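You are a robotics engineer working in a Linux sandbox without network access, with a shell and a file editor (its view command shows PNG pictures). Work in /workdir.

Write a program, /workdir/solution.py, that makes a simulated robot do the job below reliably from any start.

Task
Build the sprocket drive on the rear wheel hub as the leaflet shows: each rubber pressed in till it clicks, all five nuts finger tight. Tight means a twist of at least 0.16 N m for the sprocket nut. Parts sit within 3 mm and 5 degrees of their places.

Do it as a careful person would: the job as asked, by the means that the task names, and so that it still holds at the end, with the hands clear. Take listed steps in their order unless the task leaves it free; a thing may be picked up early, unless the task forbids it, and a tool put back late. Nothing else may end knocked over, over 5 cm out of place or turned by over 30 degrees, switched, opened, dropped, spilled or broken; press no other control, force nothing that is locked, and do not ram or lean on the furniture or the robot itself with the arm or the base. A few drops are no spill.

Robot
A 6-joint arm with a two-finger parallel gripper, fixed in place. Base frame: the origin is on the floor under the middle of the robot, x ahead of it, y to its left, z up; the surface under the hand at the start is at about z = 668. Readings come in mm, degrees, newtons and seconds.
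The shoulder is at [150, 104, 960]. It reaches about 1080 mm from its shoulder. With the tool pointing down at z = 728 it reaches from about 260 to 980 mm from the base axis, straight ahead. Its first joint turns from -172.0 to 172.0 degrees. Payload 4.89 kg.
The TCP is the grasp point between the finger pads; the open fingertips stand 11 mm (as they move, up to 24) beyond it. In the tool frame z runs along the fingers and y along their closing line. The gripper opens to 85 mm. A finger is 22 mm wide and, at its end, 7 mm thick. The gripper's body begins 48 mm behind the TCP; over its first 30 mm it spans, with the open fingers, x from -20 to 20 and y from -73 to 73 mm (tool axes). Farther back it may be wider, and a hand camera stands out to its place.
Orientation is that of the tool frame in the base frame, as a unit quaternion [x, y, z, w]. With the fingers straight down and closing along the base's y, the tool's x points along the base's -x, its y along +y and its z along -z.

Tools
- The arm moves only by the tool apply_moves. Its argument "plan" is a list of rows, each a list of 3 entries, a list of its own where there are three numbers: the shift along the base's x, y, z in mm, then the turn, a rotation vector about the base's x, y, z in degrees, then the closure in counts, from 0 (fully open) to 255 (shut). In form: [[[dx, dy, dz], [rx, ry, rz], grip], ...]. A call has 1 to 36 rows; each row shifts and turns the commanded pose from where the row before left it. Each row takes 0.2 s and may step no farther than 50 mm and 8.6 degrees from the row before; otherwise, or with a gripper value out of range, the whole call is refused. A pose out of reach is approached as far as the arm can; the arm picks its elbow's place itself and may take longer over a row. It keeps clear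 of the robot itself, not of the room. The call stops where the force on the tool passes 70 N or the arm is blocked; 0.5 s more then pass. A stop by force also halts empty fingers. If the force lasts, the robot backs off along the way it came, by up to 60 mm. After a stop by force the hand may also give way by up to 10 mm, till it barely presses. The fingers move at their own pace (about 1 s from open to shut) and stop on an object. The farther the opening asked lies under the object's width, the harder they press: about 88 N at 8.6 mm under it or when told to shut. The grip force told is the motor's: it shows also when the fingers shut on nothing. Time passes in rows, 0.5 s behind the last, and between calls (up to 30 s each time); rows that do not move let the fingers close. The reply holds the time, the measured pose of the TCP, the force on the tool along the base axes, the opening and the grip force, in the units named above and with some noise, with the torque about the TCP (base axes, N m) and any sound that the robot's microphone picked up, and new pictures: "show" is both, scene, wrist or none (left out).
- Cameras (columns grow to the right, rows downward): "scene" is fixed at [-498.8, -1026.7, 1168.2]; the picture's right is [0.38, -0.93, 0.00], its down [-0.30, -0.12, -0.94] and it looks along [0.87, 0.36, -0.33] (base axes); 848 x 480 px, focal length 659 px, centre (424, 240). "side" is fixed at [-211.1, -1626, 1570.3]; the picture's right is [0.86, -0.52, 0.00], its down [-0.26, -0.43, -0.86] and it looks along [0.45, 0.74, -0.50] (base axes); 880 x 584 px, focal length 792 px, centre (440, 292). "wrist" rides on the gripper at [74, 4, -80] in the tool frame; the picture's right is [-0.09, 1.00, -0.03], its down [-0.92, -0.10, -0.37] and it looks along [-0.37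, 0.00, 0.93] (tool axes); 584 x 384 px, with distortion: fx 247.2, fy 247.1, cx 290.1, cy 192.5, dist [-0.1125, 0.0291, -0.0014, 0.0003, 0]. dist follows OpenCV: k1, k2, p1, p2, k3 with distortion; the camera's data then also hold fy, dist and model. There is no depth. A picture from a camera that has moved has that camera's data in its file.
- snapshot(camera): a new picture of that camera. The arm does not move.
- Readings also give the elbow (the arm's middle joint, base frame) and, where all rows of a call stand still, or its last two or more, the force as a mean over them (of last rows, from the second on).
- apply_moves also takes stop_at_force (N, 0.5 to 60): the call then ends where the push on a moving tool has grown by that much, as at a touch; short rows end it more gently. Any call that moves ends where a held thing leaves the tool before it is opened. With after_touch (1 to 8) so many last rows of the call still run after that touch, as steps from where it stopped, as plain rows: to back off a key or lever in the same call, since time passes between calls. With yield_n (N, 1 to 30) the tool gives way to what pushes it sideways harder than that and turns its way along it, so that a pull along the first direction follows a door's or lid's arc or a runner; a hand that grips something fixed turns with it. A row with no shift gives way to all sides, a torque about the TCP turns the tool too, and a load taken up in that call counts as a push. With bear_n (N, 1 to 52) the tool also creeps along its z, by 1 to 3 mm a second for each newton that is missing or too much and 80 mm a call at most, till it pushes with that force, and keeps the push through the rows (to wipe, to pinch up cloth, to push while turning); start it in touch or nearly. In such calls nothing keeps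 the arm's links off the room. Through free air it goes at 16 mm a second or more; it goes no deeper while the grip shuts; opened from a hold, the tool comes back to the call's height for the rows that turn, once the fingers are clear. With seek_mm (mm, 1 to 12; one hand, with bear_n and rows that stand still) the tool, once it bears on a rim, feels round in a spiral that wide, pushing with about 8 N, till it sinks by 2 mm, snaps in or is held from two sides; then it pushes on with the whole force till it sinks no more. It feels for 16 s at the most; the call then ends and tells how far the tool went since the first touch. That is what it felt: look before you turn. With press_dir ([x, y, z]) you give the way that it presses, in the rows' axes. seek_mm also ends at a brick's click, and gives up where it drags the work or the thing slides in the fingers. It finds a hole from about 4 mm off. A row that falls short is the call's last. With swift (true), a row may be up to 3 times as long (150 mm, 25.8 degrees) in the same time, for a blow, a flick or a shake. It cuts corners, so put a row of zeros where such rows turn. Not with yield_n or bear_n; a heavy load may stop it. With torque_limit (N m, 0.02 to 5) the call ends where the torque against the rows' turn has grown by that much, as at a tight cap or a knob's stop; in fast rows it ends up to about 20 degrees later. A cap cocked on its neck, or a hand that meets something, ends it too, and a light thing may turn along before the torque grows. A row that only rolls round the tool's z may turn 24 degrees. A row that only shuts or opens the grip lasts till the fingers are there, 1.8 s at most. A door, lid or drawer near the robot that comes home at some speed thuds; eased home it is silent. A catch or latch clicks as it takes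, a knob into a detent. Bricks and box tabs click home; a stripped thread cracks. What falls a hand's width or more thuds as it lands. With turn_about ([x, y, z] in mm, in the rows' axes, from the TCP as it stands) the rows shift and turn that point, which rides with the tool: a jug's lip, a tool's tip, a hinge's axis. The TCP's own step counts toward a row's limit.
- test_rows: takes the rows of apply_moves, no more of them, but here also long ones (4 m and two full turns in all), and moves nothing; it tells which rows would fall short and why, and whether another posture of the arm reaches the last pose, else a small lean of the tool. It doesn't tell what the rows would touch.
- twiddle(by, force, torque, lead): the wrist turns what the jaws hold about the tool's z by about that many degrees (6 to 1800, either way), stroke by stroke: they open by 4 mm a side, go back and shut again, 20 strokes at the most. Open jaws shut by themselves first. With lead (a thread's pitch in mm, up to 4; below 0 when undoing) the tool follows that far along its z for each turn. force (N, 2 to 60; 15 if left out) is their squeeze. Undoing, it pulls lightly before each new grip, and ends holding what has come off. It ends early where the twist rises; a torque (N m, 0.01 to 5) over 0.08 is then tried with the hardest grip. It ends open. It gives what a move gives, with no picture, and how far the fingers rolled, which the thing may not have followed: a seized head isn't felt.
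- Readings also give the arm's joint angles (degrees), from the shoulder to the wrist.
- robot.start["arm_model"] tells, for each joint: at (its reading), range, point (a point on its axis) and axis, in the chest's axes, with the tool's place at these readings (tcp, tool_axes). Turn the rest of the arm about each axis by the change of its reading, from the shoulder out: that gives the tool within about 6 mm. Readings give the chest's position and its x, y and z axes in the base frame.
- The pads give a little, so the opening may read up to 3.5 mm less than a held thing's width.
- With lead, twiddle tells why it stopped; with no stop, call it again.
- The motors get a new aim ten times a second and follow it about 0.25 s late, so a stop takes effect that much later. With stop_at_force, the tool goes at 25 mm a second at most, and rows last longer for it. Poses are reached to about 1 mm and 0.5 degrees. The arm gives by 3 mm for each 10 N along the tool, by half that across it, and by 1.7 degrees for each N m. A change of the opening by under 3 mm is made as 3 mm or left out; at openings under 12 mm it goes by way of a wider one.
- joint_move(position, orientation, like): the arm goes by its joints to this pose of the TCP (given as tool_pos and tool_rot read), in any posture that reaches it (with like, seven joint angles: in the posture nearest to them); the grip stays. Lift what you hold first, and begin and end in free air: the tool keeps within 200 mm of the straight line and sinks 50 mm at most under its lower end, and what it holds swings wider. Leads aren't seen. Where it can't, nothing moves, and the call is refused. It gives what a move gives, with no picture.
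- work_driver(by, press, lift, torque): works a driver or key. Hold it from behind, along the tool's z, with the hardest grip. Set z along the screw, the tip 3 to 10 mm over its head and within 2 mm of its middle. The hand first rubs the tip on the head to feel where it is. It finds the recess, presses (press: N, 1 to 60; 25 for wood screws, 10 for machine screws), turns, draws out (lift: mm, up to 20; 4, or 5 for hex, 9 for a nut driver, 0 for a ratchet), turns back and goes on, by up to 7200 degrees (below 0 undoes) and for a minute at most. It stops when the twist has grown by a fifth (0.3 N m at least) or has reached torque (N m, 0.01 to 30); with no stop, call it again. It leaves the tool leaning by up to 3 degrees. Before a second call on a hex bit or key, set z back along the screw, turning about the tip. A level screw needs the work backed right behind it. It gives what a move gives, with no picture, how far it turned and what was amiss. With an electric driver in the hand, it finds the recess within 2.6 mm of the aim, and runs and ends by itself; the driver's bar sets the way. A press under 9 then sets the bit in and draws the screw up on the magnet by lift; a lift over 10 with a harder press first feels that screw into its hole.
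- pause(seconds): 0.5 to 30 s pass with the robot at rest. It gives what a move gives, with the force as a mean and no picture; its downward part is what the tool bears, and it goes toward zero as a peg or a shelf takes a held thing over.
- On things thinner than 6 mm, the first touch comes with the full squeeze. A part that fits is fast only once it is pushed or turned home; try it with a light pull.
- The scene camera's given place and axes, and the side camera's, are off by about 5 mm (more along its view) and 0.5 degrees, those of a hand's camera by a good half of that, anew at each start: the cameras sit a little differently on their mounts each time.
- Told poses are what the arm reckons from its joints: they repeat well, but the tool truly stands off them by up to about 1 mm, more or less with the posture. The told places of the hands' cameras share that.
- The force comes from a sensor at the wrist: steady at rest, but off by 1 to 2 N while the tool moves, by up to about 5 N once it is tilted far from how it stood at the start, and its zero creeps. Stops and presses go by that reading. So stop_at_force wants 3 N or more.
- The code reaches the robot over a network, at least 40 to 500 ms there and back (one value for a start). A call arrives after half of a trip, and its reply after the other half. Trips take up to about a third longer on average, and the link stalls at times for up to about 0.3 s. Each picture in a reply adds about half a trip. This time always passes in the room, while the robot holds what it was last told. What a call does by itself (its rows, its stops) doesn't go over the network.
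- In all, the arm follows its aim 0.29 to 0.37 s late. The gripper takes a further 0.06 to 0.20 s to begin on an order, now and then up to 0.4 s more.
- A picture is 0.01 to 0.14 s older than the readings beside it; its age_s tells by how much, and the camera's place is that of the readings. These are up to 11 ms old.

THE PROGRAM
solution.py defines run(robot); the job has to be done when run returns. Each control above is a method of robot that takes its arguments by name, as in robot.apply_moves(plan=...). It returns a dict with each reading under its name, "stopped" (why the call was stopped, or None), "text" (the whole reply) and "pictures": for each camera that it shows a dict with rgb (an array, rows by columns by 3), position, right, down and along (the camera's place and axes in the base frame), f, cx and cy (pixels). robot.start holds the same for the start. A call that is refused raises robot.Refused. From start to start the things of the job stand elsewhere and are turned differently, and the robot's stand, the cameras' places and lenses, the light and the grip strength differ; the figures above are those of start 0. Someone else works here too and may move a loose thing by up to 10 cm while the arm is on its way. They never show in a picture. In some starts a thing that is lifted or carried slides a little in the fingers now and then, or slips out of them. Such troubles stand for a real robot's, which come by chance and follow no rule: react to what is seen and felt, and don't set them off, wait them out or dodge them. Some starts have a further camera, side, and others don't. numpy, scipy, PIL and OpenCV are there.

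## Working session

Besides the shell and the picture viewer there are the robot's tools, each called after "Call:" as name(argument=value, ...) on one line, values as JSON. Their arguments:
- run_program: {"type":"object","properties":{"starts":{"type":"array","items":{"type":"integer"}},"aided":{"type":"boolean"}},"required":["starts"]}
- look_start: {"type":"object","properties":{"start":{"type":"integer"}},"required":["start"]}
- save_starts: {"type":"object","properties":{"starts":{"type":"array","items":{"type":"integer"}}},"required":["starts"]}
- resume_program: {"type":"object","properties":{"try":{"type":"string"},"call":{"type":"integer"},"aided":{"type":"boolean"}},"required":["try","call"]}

Start 0 reads:
clock: 0.0
tool_pos: [489.5, -194.4, 1052.2]
tool_rot: [0.0, 1.0, 0.0, 0.0]
wrist_force: [0.0, 0.0, 0.0]
ft_torque: [0.0, 0.0, 0.0]
grip_width: 85.1
finger_force: 0.1
joint angles: [-40.9, -4.0, 0.0, 107.3, 103.3, 90.0, -40.9]
elbow: [42.0, 25.0, 1384.0]
chest position: [0.0, 0.0, 960.2]
chest axes: [[1.0, 0.0001, 0.0], [-0.0001, 1.0, 0.0], [0.0, 0.0, 1.0]]
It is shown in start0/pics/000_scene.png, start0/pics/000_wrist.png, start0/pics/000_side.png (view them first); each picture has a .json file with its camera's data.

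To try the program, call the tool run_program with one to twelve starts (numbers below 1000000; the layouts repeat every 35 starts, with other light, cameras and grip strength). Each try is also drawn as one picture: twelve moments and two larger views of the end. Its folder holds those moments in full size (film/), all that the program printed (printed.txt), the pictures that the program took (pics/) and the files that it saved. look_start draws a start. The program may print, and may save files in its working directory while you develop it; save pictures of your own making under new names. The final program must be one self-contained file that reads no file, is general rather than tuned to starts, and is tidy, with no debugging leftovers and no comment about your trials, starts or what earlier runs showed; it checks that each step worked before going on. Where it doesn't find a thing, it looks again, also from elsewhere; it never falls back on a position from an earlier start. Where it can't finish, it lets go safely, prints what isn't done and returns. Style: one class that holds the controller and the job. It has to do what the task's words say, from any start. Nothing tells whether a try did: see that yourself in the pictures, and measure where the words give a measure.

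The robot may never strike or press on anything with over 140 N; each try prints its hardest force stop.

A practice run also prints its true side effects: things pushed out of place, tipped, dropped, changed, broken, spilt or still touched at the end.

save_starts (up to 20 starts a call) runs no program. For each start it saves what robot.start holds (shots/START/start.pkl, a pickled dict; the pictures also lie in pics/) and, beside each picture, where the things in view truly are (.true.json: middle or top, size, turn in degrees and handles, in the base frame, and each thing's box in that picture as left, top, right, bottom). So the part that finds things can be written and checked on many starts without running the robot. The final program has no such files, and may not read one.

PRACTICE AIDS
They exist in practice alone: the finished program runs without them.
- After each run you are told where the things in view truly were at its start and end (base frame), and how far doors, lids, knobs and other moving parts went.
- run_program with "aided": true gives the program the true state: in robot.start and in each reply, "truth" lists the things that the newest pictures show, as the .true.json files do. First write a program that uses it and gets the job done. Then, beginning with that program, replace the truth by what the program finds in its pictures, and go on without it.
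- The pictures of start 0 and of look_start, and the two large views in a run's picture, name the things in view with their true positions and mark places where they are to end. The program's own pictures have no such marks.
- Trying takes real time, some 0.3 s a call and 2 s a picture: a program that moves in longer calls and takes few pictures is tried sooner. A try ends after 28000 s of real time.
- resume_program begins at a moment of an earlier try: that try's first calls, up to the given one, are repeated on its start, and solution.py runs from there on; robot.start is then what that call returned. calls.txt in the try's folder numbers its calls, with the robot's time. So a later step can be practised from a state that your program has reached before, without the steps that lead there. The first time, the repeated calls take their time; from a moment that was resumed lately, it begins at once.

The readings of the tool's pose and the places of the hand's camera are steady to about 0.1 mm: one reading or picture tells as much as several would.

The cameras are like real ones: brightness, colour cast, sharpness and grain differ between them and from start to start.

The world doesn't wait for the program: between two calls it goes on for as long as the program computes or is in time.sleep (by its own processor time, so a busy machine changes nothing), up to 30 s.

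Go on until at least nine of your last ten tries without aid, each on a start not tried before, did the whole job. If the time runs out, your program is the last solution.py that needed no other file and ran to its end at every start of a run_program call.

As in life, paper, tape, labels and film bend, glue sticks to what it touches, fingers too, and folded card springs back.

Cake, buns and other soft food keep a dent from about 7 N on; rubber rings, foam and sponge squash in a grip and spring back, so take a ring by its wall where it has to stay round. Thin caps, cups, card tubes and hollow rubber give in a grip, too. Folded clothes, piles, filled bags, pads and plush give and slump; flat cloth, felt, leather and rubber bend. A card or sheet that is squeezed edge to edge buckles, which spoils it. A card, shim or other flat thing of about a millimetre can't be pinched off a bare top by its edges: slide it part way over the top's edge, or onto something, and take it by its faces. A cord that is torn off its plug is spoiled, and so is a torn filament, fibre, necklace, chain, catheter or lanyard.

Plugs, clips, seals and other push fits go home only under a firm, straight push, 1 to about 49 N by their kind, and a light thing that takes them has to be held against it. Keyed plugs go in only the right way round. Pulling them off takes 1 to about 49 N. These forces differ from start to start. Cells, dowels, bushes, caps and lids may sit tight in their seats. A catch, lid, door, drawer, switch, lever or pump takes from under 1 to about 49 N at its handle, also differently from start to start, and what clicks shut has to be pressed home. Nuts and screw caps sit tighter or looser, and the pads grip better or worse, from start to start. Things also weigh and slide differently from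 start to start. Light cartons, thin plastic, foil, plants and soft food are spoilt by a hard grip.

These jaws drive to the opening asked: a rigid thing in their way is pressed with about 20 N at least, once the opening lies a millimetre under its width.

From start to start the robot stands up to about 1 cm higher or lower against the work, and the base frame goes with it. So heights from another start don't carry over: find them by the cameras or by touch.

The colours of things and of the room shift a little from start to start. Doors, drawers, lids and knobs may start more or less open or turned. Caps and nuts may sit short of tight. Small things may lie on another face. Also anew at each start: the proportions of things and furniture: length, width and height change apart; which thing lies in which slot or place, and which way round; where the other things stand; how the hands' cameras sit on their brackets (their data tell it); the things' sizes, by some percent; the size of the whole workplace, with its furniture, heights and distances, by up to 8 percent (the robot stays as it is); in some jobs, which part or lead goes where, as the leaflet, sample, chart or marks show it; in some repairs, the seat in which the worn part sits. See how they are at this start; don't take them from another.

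```bash
cd /workdir; ls -laR . | head -50; for f in start0/pics/*.json; do echo $f; cat $f; echo; done; nproc; free -g; python3 -c "import cv2, scipy, numpy; print(cv2.__version__, scipy.__version__, numpy.__version__)"; pip list 2>/dev/null
```

```text
.:
total 16
drwxr-xr-x  4 agent agent 4096 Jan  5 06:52 .
drwxr-xr-x 22 root  root  4096 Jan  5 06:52 ..
drwxr-xr-x  2 agent agent 4096 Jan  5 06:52 pics
drwxr-xr-x  3 agent agent 4096 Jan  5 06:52 start0

./pics:
total 8
drwxr-xr-x 2 agent agent 4096 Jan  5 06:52 .
drwxr-xr-x 4 agent agent 4096 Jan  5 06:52 ..

./start0:
total 12
drwxr-xr-x 3 agent agent 4096 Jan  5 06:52 .
drwxr-xr-x 4 agent agent 4096 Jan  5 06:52 ..
drwxr-xr-x 2 agent agent 4096 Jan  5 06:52 pics

./start0/pics:
total 1572
drwxr-xr-x 2 agent agent   4096 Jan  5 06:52 .
drwxr-xr-x 3 agent agent   4096 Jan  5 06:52 ..
-rw-r--r-- 1 agent agent    199 Jan  1  1970 000_scene.json
-rw-r--r-- 1 agent agent 587903 Jan  1  1970 000_scene.png
-rw-r--r-- 1 agent agent    198 Jan  1  1970 000_side.json
-rw-r--r-- 1 agent agent 723858 Jan  1  1970 000_side.png
-rw-r--r-- 1 agent agent    275 Jan  1  1970 000_wrist.json
-rw-r--r-- 1 agent agent 273289 Jan  1  1970 000_wrist.png
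start0/pics/000_scene.json
{"position": [-498.8, -1026.7, 1168.2], "right": [0.3795, -0.9252, 0.0], "down": [-0.3038, -0.1246, -0.9445], "along": [0.8739, 0.3584, -0.3284], "f": 659.4, "cx": 424.0, "cy": 240.0, "age_s": 0.027}
start0/pics/000_side.json
{"position": [-211.1, -1626.0, 1570.3], "right": [0.8554, -0.518, 0.0], "down": [-0.2601, -0.4296, -0.8648], "along": [0.4479, 0.7397, -0.5022], "f": 791.7, "cx": 440.0, "cy": 292.0, "age_s": 0.051}
start0/pics/000_wrist.json
{"position": [416.4, -191.0, 1130.3], "right": [0.0901, 0.9953, 0.0359], "down": [0.9243, -0.097, 0.3693], "along": [0.371, -0.0002, -0.9287], "f": 247.2, "cx": 290.1, "cy": 192.5, "fy": 247.1, "dist": [-0.1125, 0.0291, -0.0014, 0.0003, 0], "model": "radial", "age_s": 0.036}
2
               total        used        free      shared  buff/cache   available
Mem:               3           0           3           0           0           3
Swap:              0           0           0
4.12.0 1.16.1 2.3.5
```

View /workdir/start0/pics/000_scene.png

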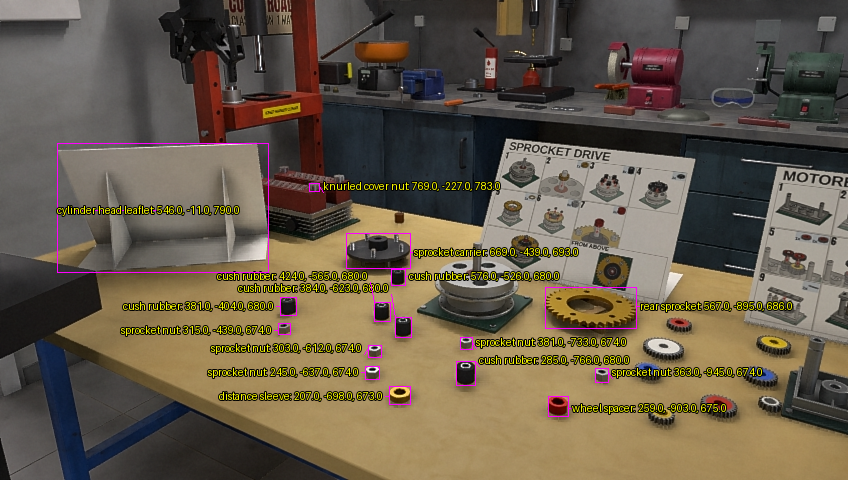

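View /workdir/start0/pics/000_wrist.png

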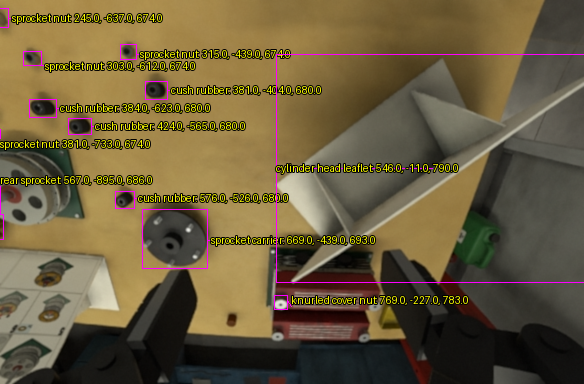

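View /workdir/start0/pics/000_side.png

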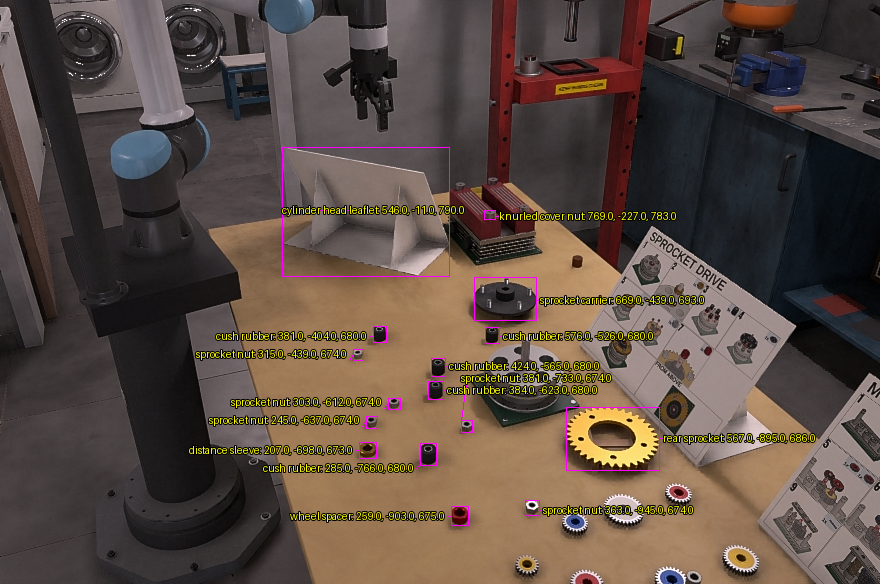

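Call:
save_starts(starts=[0,1,2,3,4,5,6,7,8,9,10,11,12,13,14,15,16,17,18,19])

```text
shots/0: start.pkl, pics/000_scene.true.json, pics/000_wrist.true.json, pics/000_side.true.json
shots/1: start.pkl, pics/000_scene.true.json, pics/000_wrist.true.json, pics/000_side.true.json
shots/2: start.pkl, pics/000_scene.true.json, pics/000_wrist.true.json, pics/000_side.true.json
shots/3: start.pkl, pics/000_scene.true.json, pics/000_wrist.true.json, pics/000_side.true.json
shots/4: start.pkl, pics/000_scene.true.json, pics/000_wrist.true.json, pics/000_side.true.json
shots/5: start.pkl, pics/000_scene.true.json, pics/000_wrist.true.json, pics/000_side.true.json
shots/6: start.pkl, pics/000_scene.true.json, pics/000_wrist.true.json, pics/000_side.true.json
shots/7: start.pkl, pics/000_scene.true.json, pics/000_wrist.true.json, pics/000_side.true.json
shots/8: start.pkl, pics/000_scene.true.json, pics/000_wrist.true.json, pics/000_side.true.json
shots/9: start.pkl, pics/000_scene.true.json, pics/000_wrist.true.json, pics/000_side.true.json
shots/10: start.pkl, pics/000_scene.true.json, pics/000_wrist.true.json, pics/000_side.true.json
shots/11: start.pkl, pics/000_scene.true.json, pics/000_wrist.true.json, pics/000_side.true.json
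shots/12: start.pkl, pics/000_scene.true.json, pics/000_wrist.true.json, pics/000_side.true.json
shots/13: start.pkl, pics/000_scene.true.json, pics/000_wrist.true.json, pics/000_side.true.json
shots/14: start.pkl, pics/000_scene.true.json, pics/000_wrist.true.json, pics/000_side.true.json
shots/15: start.pkl, pics/000_scene.true.json, pics/000_wrist.true.json, pics/000_side.true.json
shots/16: start.pkl, pics/000_scene.true.json, pics/000_wrist.true.json, pics/000_side.true.json
shots/17: start.pkl, pics/000_scene.true.json, pics/000_wrist.true.json, pics/000_side.true.json
shots/18: start.pkl, pics/000_scene.true.json, pics/000_wrist.true.json, pics/000_side.true.json
shots/19: start.pkl, pics/000_scene.true.json, pics/000_wrist.true.json, pics/000_side.true.json
```

Call:
save_starts(starts=[20,21,22,23,24,25,26,27,28,29,30,31,32,33,34,35,36,37,70,71])

```text
shots/20: start.pkl, pics/000_scene.true.json, pics/000_wrist.true.json, pics/000_side.true.json
shots/21: start.pkl, pics/000_scene.true.json, pics/000_wrist.true.json, pics/000_side.true.json
shots/22: start.pkl, pics/000_scene.true.json, pics/000_wrist.true.json, pics/000_side.true.json
shots/23: start.pkl, pics/000_scene.true.json, pics/000_wrist.true.json, pics/000_side.true.json
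shots/24: start.pkl, pics/000_scene.true.json, pics/000_wrist.true.json, pics/000_side.true.json
shots/25: start.pkl, pics/000_scene.true.json, pics/000_wrist.true.json, pics/000_side.true.json
shots/26: start.pkl, pics/000_scene.true.json, pics/000_wrist.true.json, pics/000_side.true.json
shots/27: start.pkl, pics/000_scene.true.json, pics/000_wrist.true.json, pics/000_side.true.json
shots/28: start.pkl, pics/000_scene.true.json, pics/000_wrist.true.json, pics/000_side.true.json
shots/29: start.pkl, pics/000_scene.true.json, pics/000_wrist.true.json, pics/000_side.true.json
shots/30: start.pkl, pics/000_scene.true.json, pics/000_wrist.true.json, pics/000_side.true.json
shots/31: start.pkl, pics/000_scene.true.json, pics/000_wrist.true.json, pics/000_side.true.json
shots/32: start.pkl, pics/000_scene.true.json, pics/000_wrist.true.json, pics/000_side.true.json
shots/33: start.pkl, pics/000_scene.true.json, pics/000_wrist.true.json, pics/000_side.true.json
shots/34: start.pkl, pics/000_scene.true.json, pics/000_wrist.true.json, pics/000_side.true.json
shots/35: start.pkl, pics/000_scene.true.json, pics/000_wrist.true.json, pics/000_side.true.json
shots/36: start.pkl, pics/000_scene.true.json, pics/000_wrist.true.json, pics/000_side.true.json
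shots/37: start.pkl, pics/000_scene.true.json, pics/000_wrist.true.json, pics/000_side.true.json
shots/70: start.pkl, pics/000_scene.true.json, pics/000_wrist.true.json, pics/000_side.true.json
shots/71: start.pkl, pics/000_scene.true.json, pics/000_wrist.true.json, pics/000_side.true.json
```

```bash
cd /workdir; ls shots/0 shots/0/pics; cat shots/0/pics/000_scene.true.json; echo; cat shots/0/pics/000_side.true.json; python3 -c "
import pickle
d=pickle.load(open('shots/0/start.pkl','rb'))
for k,v in d.items():
    if k=='pictures':
        for c,p in v.items(): print(c,{a:(b if a!='rgb' else b.shape) for a,b in p.items()})
    else: print(k,v)
"
```

```text
shots/0:
pics
start.pkl

shots/0/pics:
000_scene.json
000_scene.png
000_scene.true.json
000_side.json
000_side.png
000_side.true.json
000_wrist.json
000_wrist.png
000_wrist.true.json
{"time_s": 0.0, "things": [{"name": "distance sleeve", "centre": [207.0, -698.0, 673.0], "size": [29.0, 27.0, 10.0], "yaw": -126.0, "tilt": 0, "foot_top_z": [668.0, 678.0], "box": [389, 386, 410, 404]}, {"name": "sprocket carrier", "centre": [669.0, -439.0, 693.0], "size": [135.0, 135.0, 49.0], "yaw": -74.0, "tilt": 0, "foot_top_z": [668.0, 717.0], "box": [346, 233, 410, 268]}, {"name": "rear sprocket", "centre": [567.0, -895.0, 686.0], "size": [146.0, 146.0, 7.0], "yaw": -111.0, "tilt": 0, "foot_top_z": [682.0, 689.0], "box": [545, 287, 636, 328]}, {"name": "wheel spacer", "centre": [259.0, -903.0, 675.0], "size": [26.0, 24.0, 13.0], "yaw": 136.0, "tilt": 0, "foot_top_z": [668.0, 682.0], "box": [548, 396, 568, 416]}, {"name": "cush rubber", "centre": [381.0, -404.0, 680.0], "size": [27.0, 25.0, 23.0], "yaw": 138.0, "tilt": 0, "foot_top_z": [668.0, 691.0], "box": [280, 297, 296, 315]}, {"name": "cush rubber", "centre": [384.0, -623.0,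 680.0], "size": [27.0, 25.0, 23.0], "yaw": 77.0, "tilt": 0, "foot_top_z": [668.0, 691.0], "box": [395, 317, 411, 337]}, {"name": "cush rubber", "centre": [424.0, -565.0, 680.0], "size": [27.0, 25.0, 23.0], "yaw": -52.0, "tilt": 0, "foot_top_z": [668.0, 691.0], "box": [374, 302, 390, 321]}, {"name": "cush rubber", "centre": [576.0, -526.0, 680.0], "size": [27.0, 25.0, 23.0], "yaw": -135.0, "tilt": 0, "foot_top_z": [668.0, 691.0], "box": [391, 269, 405, 285]}, {"name": "cush rubber", "centre": [285.0, -766.0, 680.0], "size": [27.0, 25.0, 23.0], "yaw": -174.0, "tilt": 0, "foot_top_z": [668.0, 691.0], "box": [456, 361, 475, 385]}, {"name": "sprocket nut", "centre": [381.0, -733.0, 674.0], "size": [17.0, 20.0, 11.0], "yaw": 155.0, "tilt": 0, "foot_top_z": [668.0, 679.0], "box": [460, 337, 472, 349]}, {"name": "sprocket nut", "centre": [245.0, -637.0, 674.0], "size": [17.0, 20.0, 11.0], "yaw": -159.0, "tilt": 0, "foot_top_z": [668.0, 679.0], "box": [365, 366, 379, 379]}, {"name": "sprocket nut", "centre": [363.0, -945.0, 674.0], "size": [17.0, 20.0, 11.0], "yaw": 41.0, "tilt": 0, "foot_top_z": [668.0, 679.0], "box": [595, 368, 608, 382]}, {"name": "sprocket nut", "centre": [315.0, -439.0, 674.0], "size": [17.0, 20.0, 11.0], "yaw": 140.0, "tilt": 0, "foot_top_z": [668.0, 679.0], "box": [278, 323, 290, 334]}, {"name": "sprocket nut", "centre": [303.0, -612.0, 674.0], "size": [17.0, 20.0, 11.0], "yaw": -50.0, "tilt": 0, "foot_top_z": [668.0, 679.0], "box": [368, 345, 381, 357]}, {"name": "cylinder head leaflet", "centre": [546.0, -11.0, 790.0], "size": [379.0, 173.0, 244.0], "yaw": 123.0, "tilt": 0, "foot_top_z": [668.0, 912.0], "box": [57, 143, 268, 272]}, {"name": "knurled cover nut", "centre": [769.0, -227.0, 783.0], "size": [24.0, 24.0, 15.0], "yaw": 80.0, "tilt": 0, "foot_top_z":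 [776.0, 791.0], "box": [309, 183, 319, 191]}]}
{"time_s": 0.0, "things": [{"name": "distance sleeve", "centre": [207.0, -698.0, 673.0], "size": [29.0, 27.0, 10.0], "yaw": -126.0, "tilt": 0, "foot_top_z": [668.0, 678.0], "box": [359, 442, 376, 458]}, {"name": "sprocket carrier", "centre": [669.0, -439.0, 693.0], "size": [135.0, 135.0, 49.0], "yaw": -74.0, "tilt": 0, "foot_top_z": [668.0, 717.0], "box": [474, 277, 536, 320]}, {"name": "rear sprocket", "centre": [567.0, -895.0, 686.0], "size": [146.0, 146.0, 7.0], "yaw": -111.0, "tilt": 0, "foot_top_z": [682.0, 689.0], "box": [566, 407, 659, 470]}, {"name": "wheel spacer", "centre": [259.0, -903.0, 675.0], "size": [26.0, 24.0, 13.0], "yaw": 136.0, "tilt": 0, "foot_top_z": [668.0, 682.0], "box": [451, 506, 468, 525]}, {"name": "cush rubber", "centre": [381.0, -404.0, 680.0], "size": [27.0, 25.0, 23.0], "yaw": 138.0, "tilt": 0, "foot_top_z": [668.0, 691.0], "box": [373, 326, 386, 342]}, {"name": "cush rubber", "centre": [384.0, -623.0, 680.0], "size": [27.0, 25.0, 23.0], "yaw": 77.0, "tilt": 0, "foot_top_z": [668.0, 691.0], "box": [428, 381, 443, 399]}, {"name": "cush rubber", "centre": [424.0, -565.0, 680.0], "size": [27.0, 25.0, 23.0], "yaw": -52.0, "tilt": 0, "foot_top_z": [668.0, 691.0], "box": [431, 358, 445, 376]}, {"name": "cush rubber", "centre": [576.0, -526.0, 680.0], "size": [27.0, 25.0, 23.0], "yaw": -135.0, "tilt": 0, "foot_top_z": [668.0, 691.0], "box": [485, 327, 499, 343]}, {"name": "cush rubber", "centre": [285.0, -766.0, 680.0], "size": [27.0, 25.0, 23.0], "yaw": -174.0, "tilt": 0, "foot_top_z": [668.0, 691.0], "box": [420, 443, 436, 465]}, {"name": "sprocket nut", "centre": [381.0, -733.0, 674.0], "size": [17.0, 20.0, 11.0], "yaw": 155.0, "tilt": 0, "foot_top_z": [668.0, 679.0], "box": [461, 420, 472, 432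]}, {"name": "sprocket nut", "centre": [245.0, -637.0, 674.0], "size": [17.0, 20.0, 11.0], "yaw": -159.0, "tilt": 0, "foot_top_z": [668.0, 679.0], "box": [366, 416, 377, 428]}, {"name": "sprocket nut", "centre": [363.0, -945.0, 674.0], "size": [17.0, 20.0, 11.0], "yaw": 41.0, "tilt": 0, "foot_top_z": [668.0, 679.0], "box": [525, 500, 539, 515]}, {"name": "sprocket nut", "centre": [315.0, -439.0, 674.0], "size": [17.0, 20.0, 11.0], "yaw": 140.0, "tilt": 0, "foot_top_z": [668.0, 679.0], "box": [353, 349, 363, 360]}, {"name": "sprocket nut", "centre": [303.0, -612.0, 674.0], "size": [17.0, 20.0, 11.0], "yaw": -50.0, "tilt": 0, "foot_top_z": [668.0, 679.0], "box": [388, 398, 400, 409]}, {"name": "cylinder head leaflet", "centre": [546.0, -11.0, 790.0], "size": [379.0, 173.0, 244.0], "yaw": 123.0, "tilt": 0, "foot_top_z": [668.0, 912.0], "box": [282, 147, 449, 276]}, {"name": "knurled cover nut", "centre": [769.0, -227.0, 783.0], "size": [24.0, 24.0, 15.0], "yaw": 80.0, "tilt": 0, "foot_top_z": [776.0, 791.0], "box": [484, 210, 495, 219]}]}stopped None
text clock: 0.0
tool_pos: [489.5, -194.4, 1052.2]
tool_rot: [0.0, 1.0, 0.0, 0.0]
wrist_force: [0.0, 0.0, 0.0]
ft_torque: [0.0, 0.0, 0.0]
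grip_width: 85.1
finger_force: 0.1
joint angles: [-40.9, -4.0, 0.0, 107.3, 103.3, 90.0, -40.9]
elbow: [42.0, 25.0, 1384.0]
chest position: [0.0, 0.0, 960.2]
chest axes: [[1.0, 0.0001, 0.0], [-0.0001, 1.0, 0.0], [0.0, 0.0, 1.0]]
clock 0.0
tool_pos [489.5, -194.4, 1052.2]
tool_rot [0.0, 1.0, 0.0, 0.0]
wrist_force [0.0, 0.0, 0.0]
ft_torque [0.0, 0.0, 0.0]
grip_width 85.1
finger_force 0.1
joint angles [-40.9, -4.0, 0.0, 107.3, 103.3, 90.0, -40.9]
elbow [42.0, 25.0, 1384.0]
chest position [0.0, 0.0, 960.2]
chest axes [[1.0, 0.0001, 0.0], [-0.0001, 1.0, 0.0], [0.0, 0.0, 1.0]]
scene {'position': array([ -498.8, -1026.7,  1168.2]), 'right': array([ 0.3795, -0.9252,  0.    ]), 'down': array([-0.3038, -0.1246, -0.9445]), 'along': array([ 0.8739,  0.3584, -0.3284]), 'f': 659.4, 'cx': 424.0, 'cy': 240.0, 'age_s': 0.027, 'rgb': (480, 848, 3)}
wrist {'position': array([ 416.4, -191. , 1130.3]), 'right': array([0.0901, 0.9953, 0.0359]), 'down': array([ 0.9243, -0.097 ,  0.3693]), 'along': array([ 3.710e-01, -2.000e-04, -9.287e-01]), 'f': 247.2, 'cx': 290.1, 'cy': 192.5, 'fy': 247.1, 'dist': array([-0.1125,  0.0291, -0.0014,  0.0003,  0.    ]), 'model': 'radial', 'age_s': 0.036, 'rgb': (384, 584, 3)}
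side {'position': array([ -211.1, -1626. ,  1570.3]), 'right': array([ 0.8554, -0.518 ,  0.    ]), 'down': array([-0.2601, -0.4296, -0.8648]), 'along': array([ 0.4479,  0.7397, -0.5022]), 'f': 791.7, 'cx': 440.0, 'cy': 292.0, 'age_s': 0.051, 'rgb': (584, 880, 3)}
arm_model {'at': [-40.88, -4.04, 0.0, 107.29, 103.3, 90.03, -40.89], 'range': [[-170.0, 170.0], [-95.0, 112.0], [0.0, 0.0], [2.0, 164.0], [-66.0, 273.0], [-170.0, 170.0], [-175.0, 175.0]], 'point': [[60.0, 0.0, 0.0], [150.3, 104.3, 0.0], [150.3, 104.3, 0.0], [42.0, 24.9, 423.9], [330.5, -224.8, 334.1], [413.6, -128.8, 334.1], [489.2, -194.3, 234.1]], 'axis': [[0.0, 0.0, 1.0], [0.6544, 0.7561, 0.0], [0.0, 0.0, 0.0], [0.6544, 0.7561, 0.0], [-0.6544, -0.7561, 0.0], [-0.7561, 0.6544, -0.0007], [0.0002, -0.0009, -1.0]], 'slides': [False, False, False, False, False, False, False], 'tcp': [489.2, -194.5, 92.1], 'tool_axes': [[-1.0, -0.0003, -0.0002], [-0.0003, 1.0, -0.0009], [0.0002, -0.0009, -1.0]]}
```

```bash
cd /workdir; mkdir -p tmp; cat > tmp/mont.py <<'E'
import pickle, numpy as np, cv2, sys
def mont(ims, cols, path, s=1):
    h=max(i.shape[0] for i in ims); w=max(i.shape[1] for i in ims)
    rows=(len(ims)+cols-1)//cols
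    M=np.zeros((rows*h,cols*w,3),np.uint8)
    for k,i in enumerate(ims):
        if i.ndim==2: i=np.dstack([i]*3)
        M[k//cols*h:k//cols*h+i.shape[0],k%cols*w:k%cols*w+i.shape[1]]=i
    if s!=1: M=cv2.resize(M,None,fx=s,fy=s,interpolation=cv2.INTER_AREA if s<1 else cv2.INTER_CUBIC)
    cv2.imwrite(path,M[...,::-1])
if __name__=='__main__':
    for g in range(6):
        ims=[]
        for s in range(g*6,g*6+6):
            d=pickle.load(open(f'shots/{s}/start.pkl','rb'))
            im=d['pictures']['scene']['rgb'].copy()
            cv2.putText(im,str(s),(10,30),0,1,(255,255,0),2)
            ims.append(im)
        mont(ims,2,f'tmp/scenes{g}.png')
E
python3 tmp/mont.py
python3 - <<'E'
import pickle,json,glob
for s in list(range(38))+[70,71]:
    d=pickle.load(open(f'/workdir/shots/{s}/start.pkl','rb'))
    p=d['pictures']
    print(s,d['tool_pos'],d['tool_rot'],d['chest position'],p['scene']['position'],p['scene']['along'],p['scene']['f'],p['side']['position'] if 'side' in p else None, p['wrist']['f'],p['wrist']['rgb'].shape)
E
```

```text
0 [489.5, -194.4, 1052.2] [0.0, 1.0, 0.0, 0.0] [0.0, 0.0, 960.2] [ -498.8 -1026.7  1168.2] [ 0.8739  0.3584 -0.3284] 659.4 [ -211.1 -1626.   1570.3] 247.2 (384, 584, 3)
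1 [536.5, 359.3, 1116.7] [0.0, 1.0, 0.0, -0.001] [-0.1, -0.1, 959.9] [1121.3  -82.7 1177.9] [-0.6434  0.7066 -0.2945] 649.4 [1693.1 -554.  1293.3] 282.6 (384, 584, 3)
2 [275.6, -403.0, 1188.0] [0.0, 1.0, 0.0, 0.0] [-0.1, 0.1, 960.1] [ -152.7 -1622.   1347.3] [ 0.4653  0.823  -0.3257] 659.4 [ -28.8 -994.5 1840.4] 295.3 (384, 584, 3)
3 [554.8, -44.9, 1190.7] [0.0, 1.0, -0.001, -0.001] [-0.0, -0.1, 959.9] [  -49.4 -1023.7  1453.4] [ 0.5117  0.7869 -0.345 ] 659.4 [ 679.2 -862.7 1476.3] 233.9 (384, 584, 3)
4 [166.6, -610.0, 1038.4] [0.0, 1.0, 0.0, 0.0] [0.1, -0.1, 959.9] [  205.9 -1539.1  1152. ] [ 0.2981  0.9219 -0.2476] 659.4 [ 153.6 -883.1 1717.8] 284.2 (384, 584, 3)
5 [187.2, -426.5, 1121.8] [0.0, 1.0, -0.001, 0.0] [-0.1, 0.0, 960.0] [  183.4 -1074.4  1333.9] [ 0.3664  0.8252 -0.43  ] 591.6 [-544.3 -903.3 1409.5] 291.9 (384, 584, 3)
6 [485.8, -321.4, 1058.3] [0.0, 1.0, 0.0, 0.0] [0.1, -0.1, 960.1] [  306.  -1129.5  1288.6] [ 0.307   0.8515 -0.4251] 600.8 [-214.6 -794.7 2031.7] 254.0 (384, 584, 3)
7 [192.1, -510.4, 1097.9] [-0.001, 1.0, -0.001, 0.0] [-0.1, 0.2, 959.9] [  483.3 -1603.   1480.3] [ 0.0457  0.9053 -0.4223] 659.4 [  -71.1 -1498.5  2293.1] 270.4 (384, 584, 3)
8 [374.9, 401.9, 1179.7] [0.0, 1.0, 0.0, 0.0] [-0.1, -0.0, 959.9] [  43.5 -369.7 1468.8] [ 0.6556  0.5746 -0.4898] 559.9 [ 377.2  -70.3 2166.1] 259.8 (384, 584, 3)
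9 [162.4, -419.1, 1121.9] [0.0, 1.0, -0.001, 0.0] [0.1, 0.1, 960.0] [  227.  -1507.9  1392. ] [ 0.2447  0.8955 -0.3718] 659.4 [ -429.7 -1210.2  1392.1] 266.8 (384, 584, 3)
10 [424.2, 212.5, 1225.2] [0.001, 1.0, 0.0, 0.002] [0.0, -0.1, 959.9] [1194.7 -425.6 1470. ] [-0.5312  0.6992 -0.4784] 497.3 [ 737.3 -667.  2156. ] 258.0 (384, 584, 3)
11 [434.3, 369.2, 1197.3] [0.0, 1.0, 0.0, 0.0] [-0.0, 0.1, 960.2] [ 576.1 -314.6 1485.2] [-0.1042  0.8741 -0.4744] 551.2 [ 721.2 -763.3 2244.1] 289.4 (384, 584, 3)
12 [569.3, -144.1, 1122.9] [0.0, 1.0, 0.0, 0.0] [-0.1, 0.1, 959.9] [  -24.6 -1226.3  1418.7] [ 0.4656  0.7408 -0.4842] 557.4 [  -80.5 -1319.8  2012. ] 257.2 (384, 584, 3)
13 [470.3, -355.1, 1117.4] [0.0, 1.0, 0.0, 0.0] [-0.0, 0.1, 960.0] [-381.4 -345.5 1332.7] [ 0.8791 -0.2411 -0.4111] 572.2 [-244.5  345.1 1614. ] 238.0 (384, 584, 3)
14 [258.1, -365.3, 1146.6] [0.0, 1.0, 0.0, 0.0] [-0.0, -0.1, 960.1] [ 152.2 -971.4 1523.4] [ 0.4409  0.7124 -0.546 ] 518.8 [  702.  -1187.3  1192.7] 249.8 (384, 584, 3)
15 [554.7, 217.9, 1097.9] [0.0, 1.0, 0.0, 0.0] [0.1, 0.2, 960.0] [ 289.6 -592.3 1454.9] [ 0.3293  0.7739 -0.5409] 496.5 [ 936.2 -490.8 1896.6] 262.5 (384, 584, 3)
16 [588.2, 143.7, 1122.4] [0.0, 1.0, 0.0, 0.0] [-0.0, -0.0, 960.1] [1184.6  175.3 1393. ] [-0.8243  0.3323 -0.4585] 544.1 [1208.2  -88.9 1962.6] 251.8 (384, 584, 3)
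17 [159.5, -512.3, 1033.0] [0.0, 1.0, -0.001, 0.0] [-0.2, -0.1, 960.1] [ -250.4 -1465.   1224.7] [ 0.6045  0.7481 -0.2737] 659.4 [ -35.8 -936.8 1740.5] 307.8 (384, 584, 3)
18 [510.6, 101.8, 1089.8] [0.0, 1.0, 0.0, 0.0] [0.2, 0.0, 959.9] [ 635.8 -963.3 1223.1] [-0.1085  0.9421 -0.3174] 618.7 [  26.2 -817.7 1208.2] 270.8 (384, 584, 3)
19 [252.9, -401.3, 1235.0] [-0.001, 1.0, 0.0, 0.0] [-0.1, -0.1, 960.0] [-231.8 -885.9 1833.1] [ 0.6638  0.531  -0.5267] 646.4 [ 1032.7 -1170.9  1296.7] 326.1 (384, 584, 3)
20 [568.4, -190.6, 1109.7] [-0.002, 1.0, -0.001, 0.0] [-0.1, 0.1, 960.1] [    9.8 -1449.3  1545.9] [ 0.4322  0.7745 -0.4619] 659.4 [ 1212.3 -1238.1  1427.2] 322.4 (384, 584, 3)
21 [201.6, 480.2, 1083.0] [0.0, 1.0, 0.0, 0.0] [0.0, 0.1, 959.9] [1214.5 -276.5 1375.4] [-0.6199  0.6529 -0.4352] 560.2 [1005.  -555.4 1918. ] 283.4 (384, 584, 3)
22 [559.9, 10.3, 1141.9] [0.0, 1.0, 0.001, -0.001] [-0.1, -0.0, 960.1] [1077.1 -214.7 1590. ] [-0.5509  0.6266 -0.5513] 544.9 [1477.3   66.6 1990.1] 273.3 (384, 584, 3)
23 [380.1, -464.2, 1058.8] [0.0, 1.0, 0.0, 0.0] [-0.0, -0.0, 960.0] [ -346.5 -1388.8  1166.3] [ 0.5385  0.8009 -0.262 ] 659.4 [  389.7 -1295.6  1268.5] 250.3 (384, 584, 3)
24 [333.2, -542.1, 1047.1] [-0.001, 1.0, 0.0, 0.0] [0.0, 0.2, 960.0] [  405.6 -1616.2  1395.8] [ 0.1798  0.9101 -0.3733] 659.4 [  -32.5 -1064.   1309.9] 280.4 (384, 584, 3)
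25 [548.0, -255.8, 1111.1] [0.0, 1.0, -0.001, 0.0] [0.3, 0.1, 960.0] [  829.3 -1220.5  1225.2] [-0.1673  0.9106 -0.378 ] 619.6 [  778.3 -1248.9  2032.8] 273.8 (384, 584, 3)
26 [589.8, 48.9, 1162.7] [0.0, 1.0, 0.0, 0.0] [-0.1, -0.1, 960.0] [ 477.5 -882.9 1407. ] [ 0.1915  0.8618 -0.4697] 623.5 [  529.6 -1355.4  2165.2] 269.4 (384, 584, 3)
27 [214.4, -551.9, 1151.6] [0.001, 1.0, 0.0, 0.0] [0.2, -0.1, 960.0] [   36.8 -1101.4  1256. ] [ 0.5623  0.7642 -0.3158] 659.4 [  227.3 -1314.7  1916.3] 265.5 (384, 584, 3)
28 [434.1, -353.9, 1218.6] [0.0, 1.0, 0.0, 0.0] [0.2, -0.1, 960.0] [   58.3 -1118.9  1501.7] [ 0.5253  0.7017 -0.4814] 558.8 [   -3.5 -1216.   2095.8] 267.8 (384, 584, 3)
29 [559.1, 47.7, 1173.7] [-0.001, 1.0, -0.001, 0.002] [0.1, 0.0, 960.2] [  531.2 -1013.2  1579.3] [ 0.1361  0.8106 -0.5696] 478.5 [  98.5 -757.  2323.5] 252.4 (384, 584, 3)
30 [511.1, 146.9, 1158.8] [0.0, 1.0, 0.0, 0.0] [0.1, -0.2, 960.1] [ 699.6 -821.1 1637.2] [-0.0584  0.8569 -0.5122] 630.5 [ 828.5 -953.9 2210.8] 238.9 (384, 584, 3)
31 [316.4, 353.4, 1227.7] [0.0, 1.0, 0.0, 0.0] [0.0, 0.0, 959.9] [1368.1   16.4 1324.5] [-0.8294  0.3971 -0.3929] 587.8 [1232.5 -281.3 2060. ] 292.0 (384, 584, 3)
32 [459.0, 102.2, 1219.7] [0.001, 1.0, -0.001, 0.0] [-0.0, -0.1, 960.0] [ 497.7 -802.8 1607.7] [ 0.2043  0.8019 -0.5615] 452.0 [ 199.2 -806.7 2133.9] 316.3 (384, 584, 3)
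33 [398.9, 183.9, 1283.4] [0.0, 1.0, 0.0, 0.0] [-0.0, 0.0, 960.0] [ 956.5 -615.  1584.5] [-0.3297  0.7939 -0.511 ] 518.6 [ 267.1 -429.  2042. ] 271.7 (384, 584, 3)
34 [462.1, 7.9, 1190.2] [0.0, 1.0, 0.0, 0.0] [0.1, -0.0, 960.2] [1510.2 -446.6 1432.5] [-0.7087  0.6253 -0.3268] 659.4 [1128.6 -511.5 2017.9] 249.3 (384, 584, 3)
35 [445.7, -238.3, 999.0] [0.001, 1.0, 0.001, 0.0] [0.1, 0.2, 960.1] [ -277.5 -1201.7  1363.7] [ 0.668   0.5488 -0.5025] 544.0 [ -798.8 -1470.1  1943.7] 287.6 (384, 584, 3)
36 [369.5, 367.6, 1073.1] [0.0, 1.0, 0.0, 0.001] [0.1, 0.0, 960.1] [1267.5  182.7 1300.1] [-0.8053  0.3974 -0.4399] 595.8 [ 832.5  -67.  1752.8] 248.7 (384, 584, 3)
37 [456.0, -326.2, 1181.7] [0.0, 1.0, 0.0, 0.0] [-0.1, -0.0, 959.9] [   37.8 -1320.5  1338.7] [ 0.4134  0.7974 -0.4397] 589.3 [-218.1 -855.5 1780. ] 301.6 (384, 584, 3)
70 [320.1, -371.5, 1066.0] [0.0, 1.0, 0.0, 0.0] [-0.1, -0.1, 960.2] [ -264.5 -1167.6  1452.9] [ 0.6577  0.5093 -0.5549] 507.5 [  147.9 -1549.1  1983.5] 288.2 (384, 584, 3)
71 [212.9, 397.3, 1127.6] [0.0, 1.0, 0.0, 0.0] [0.2, -0.1, 960.1] [ 986.1  -86.3 1525.3] [-0.5127  0.6522 -0.5583] 533.1 [1553.8  871.7 1892.1] 319.9 (384, 584, 3)
```

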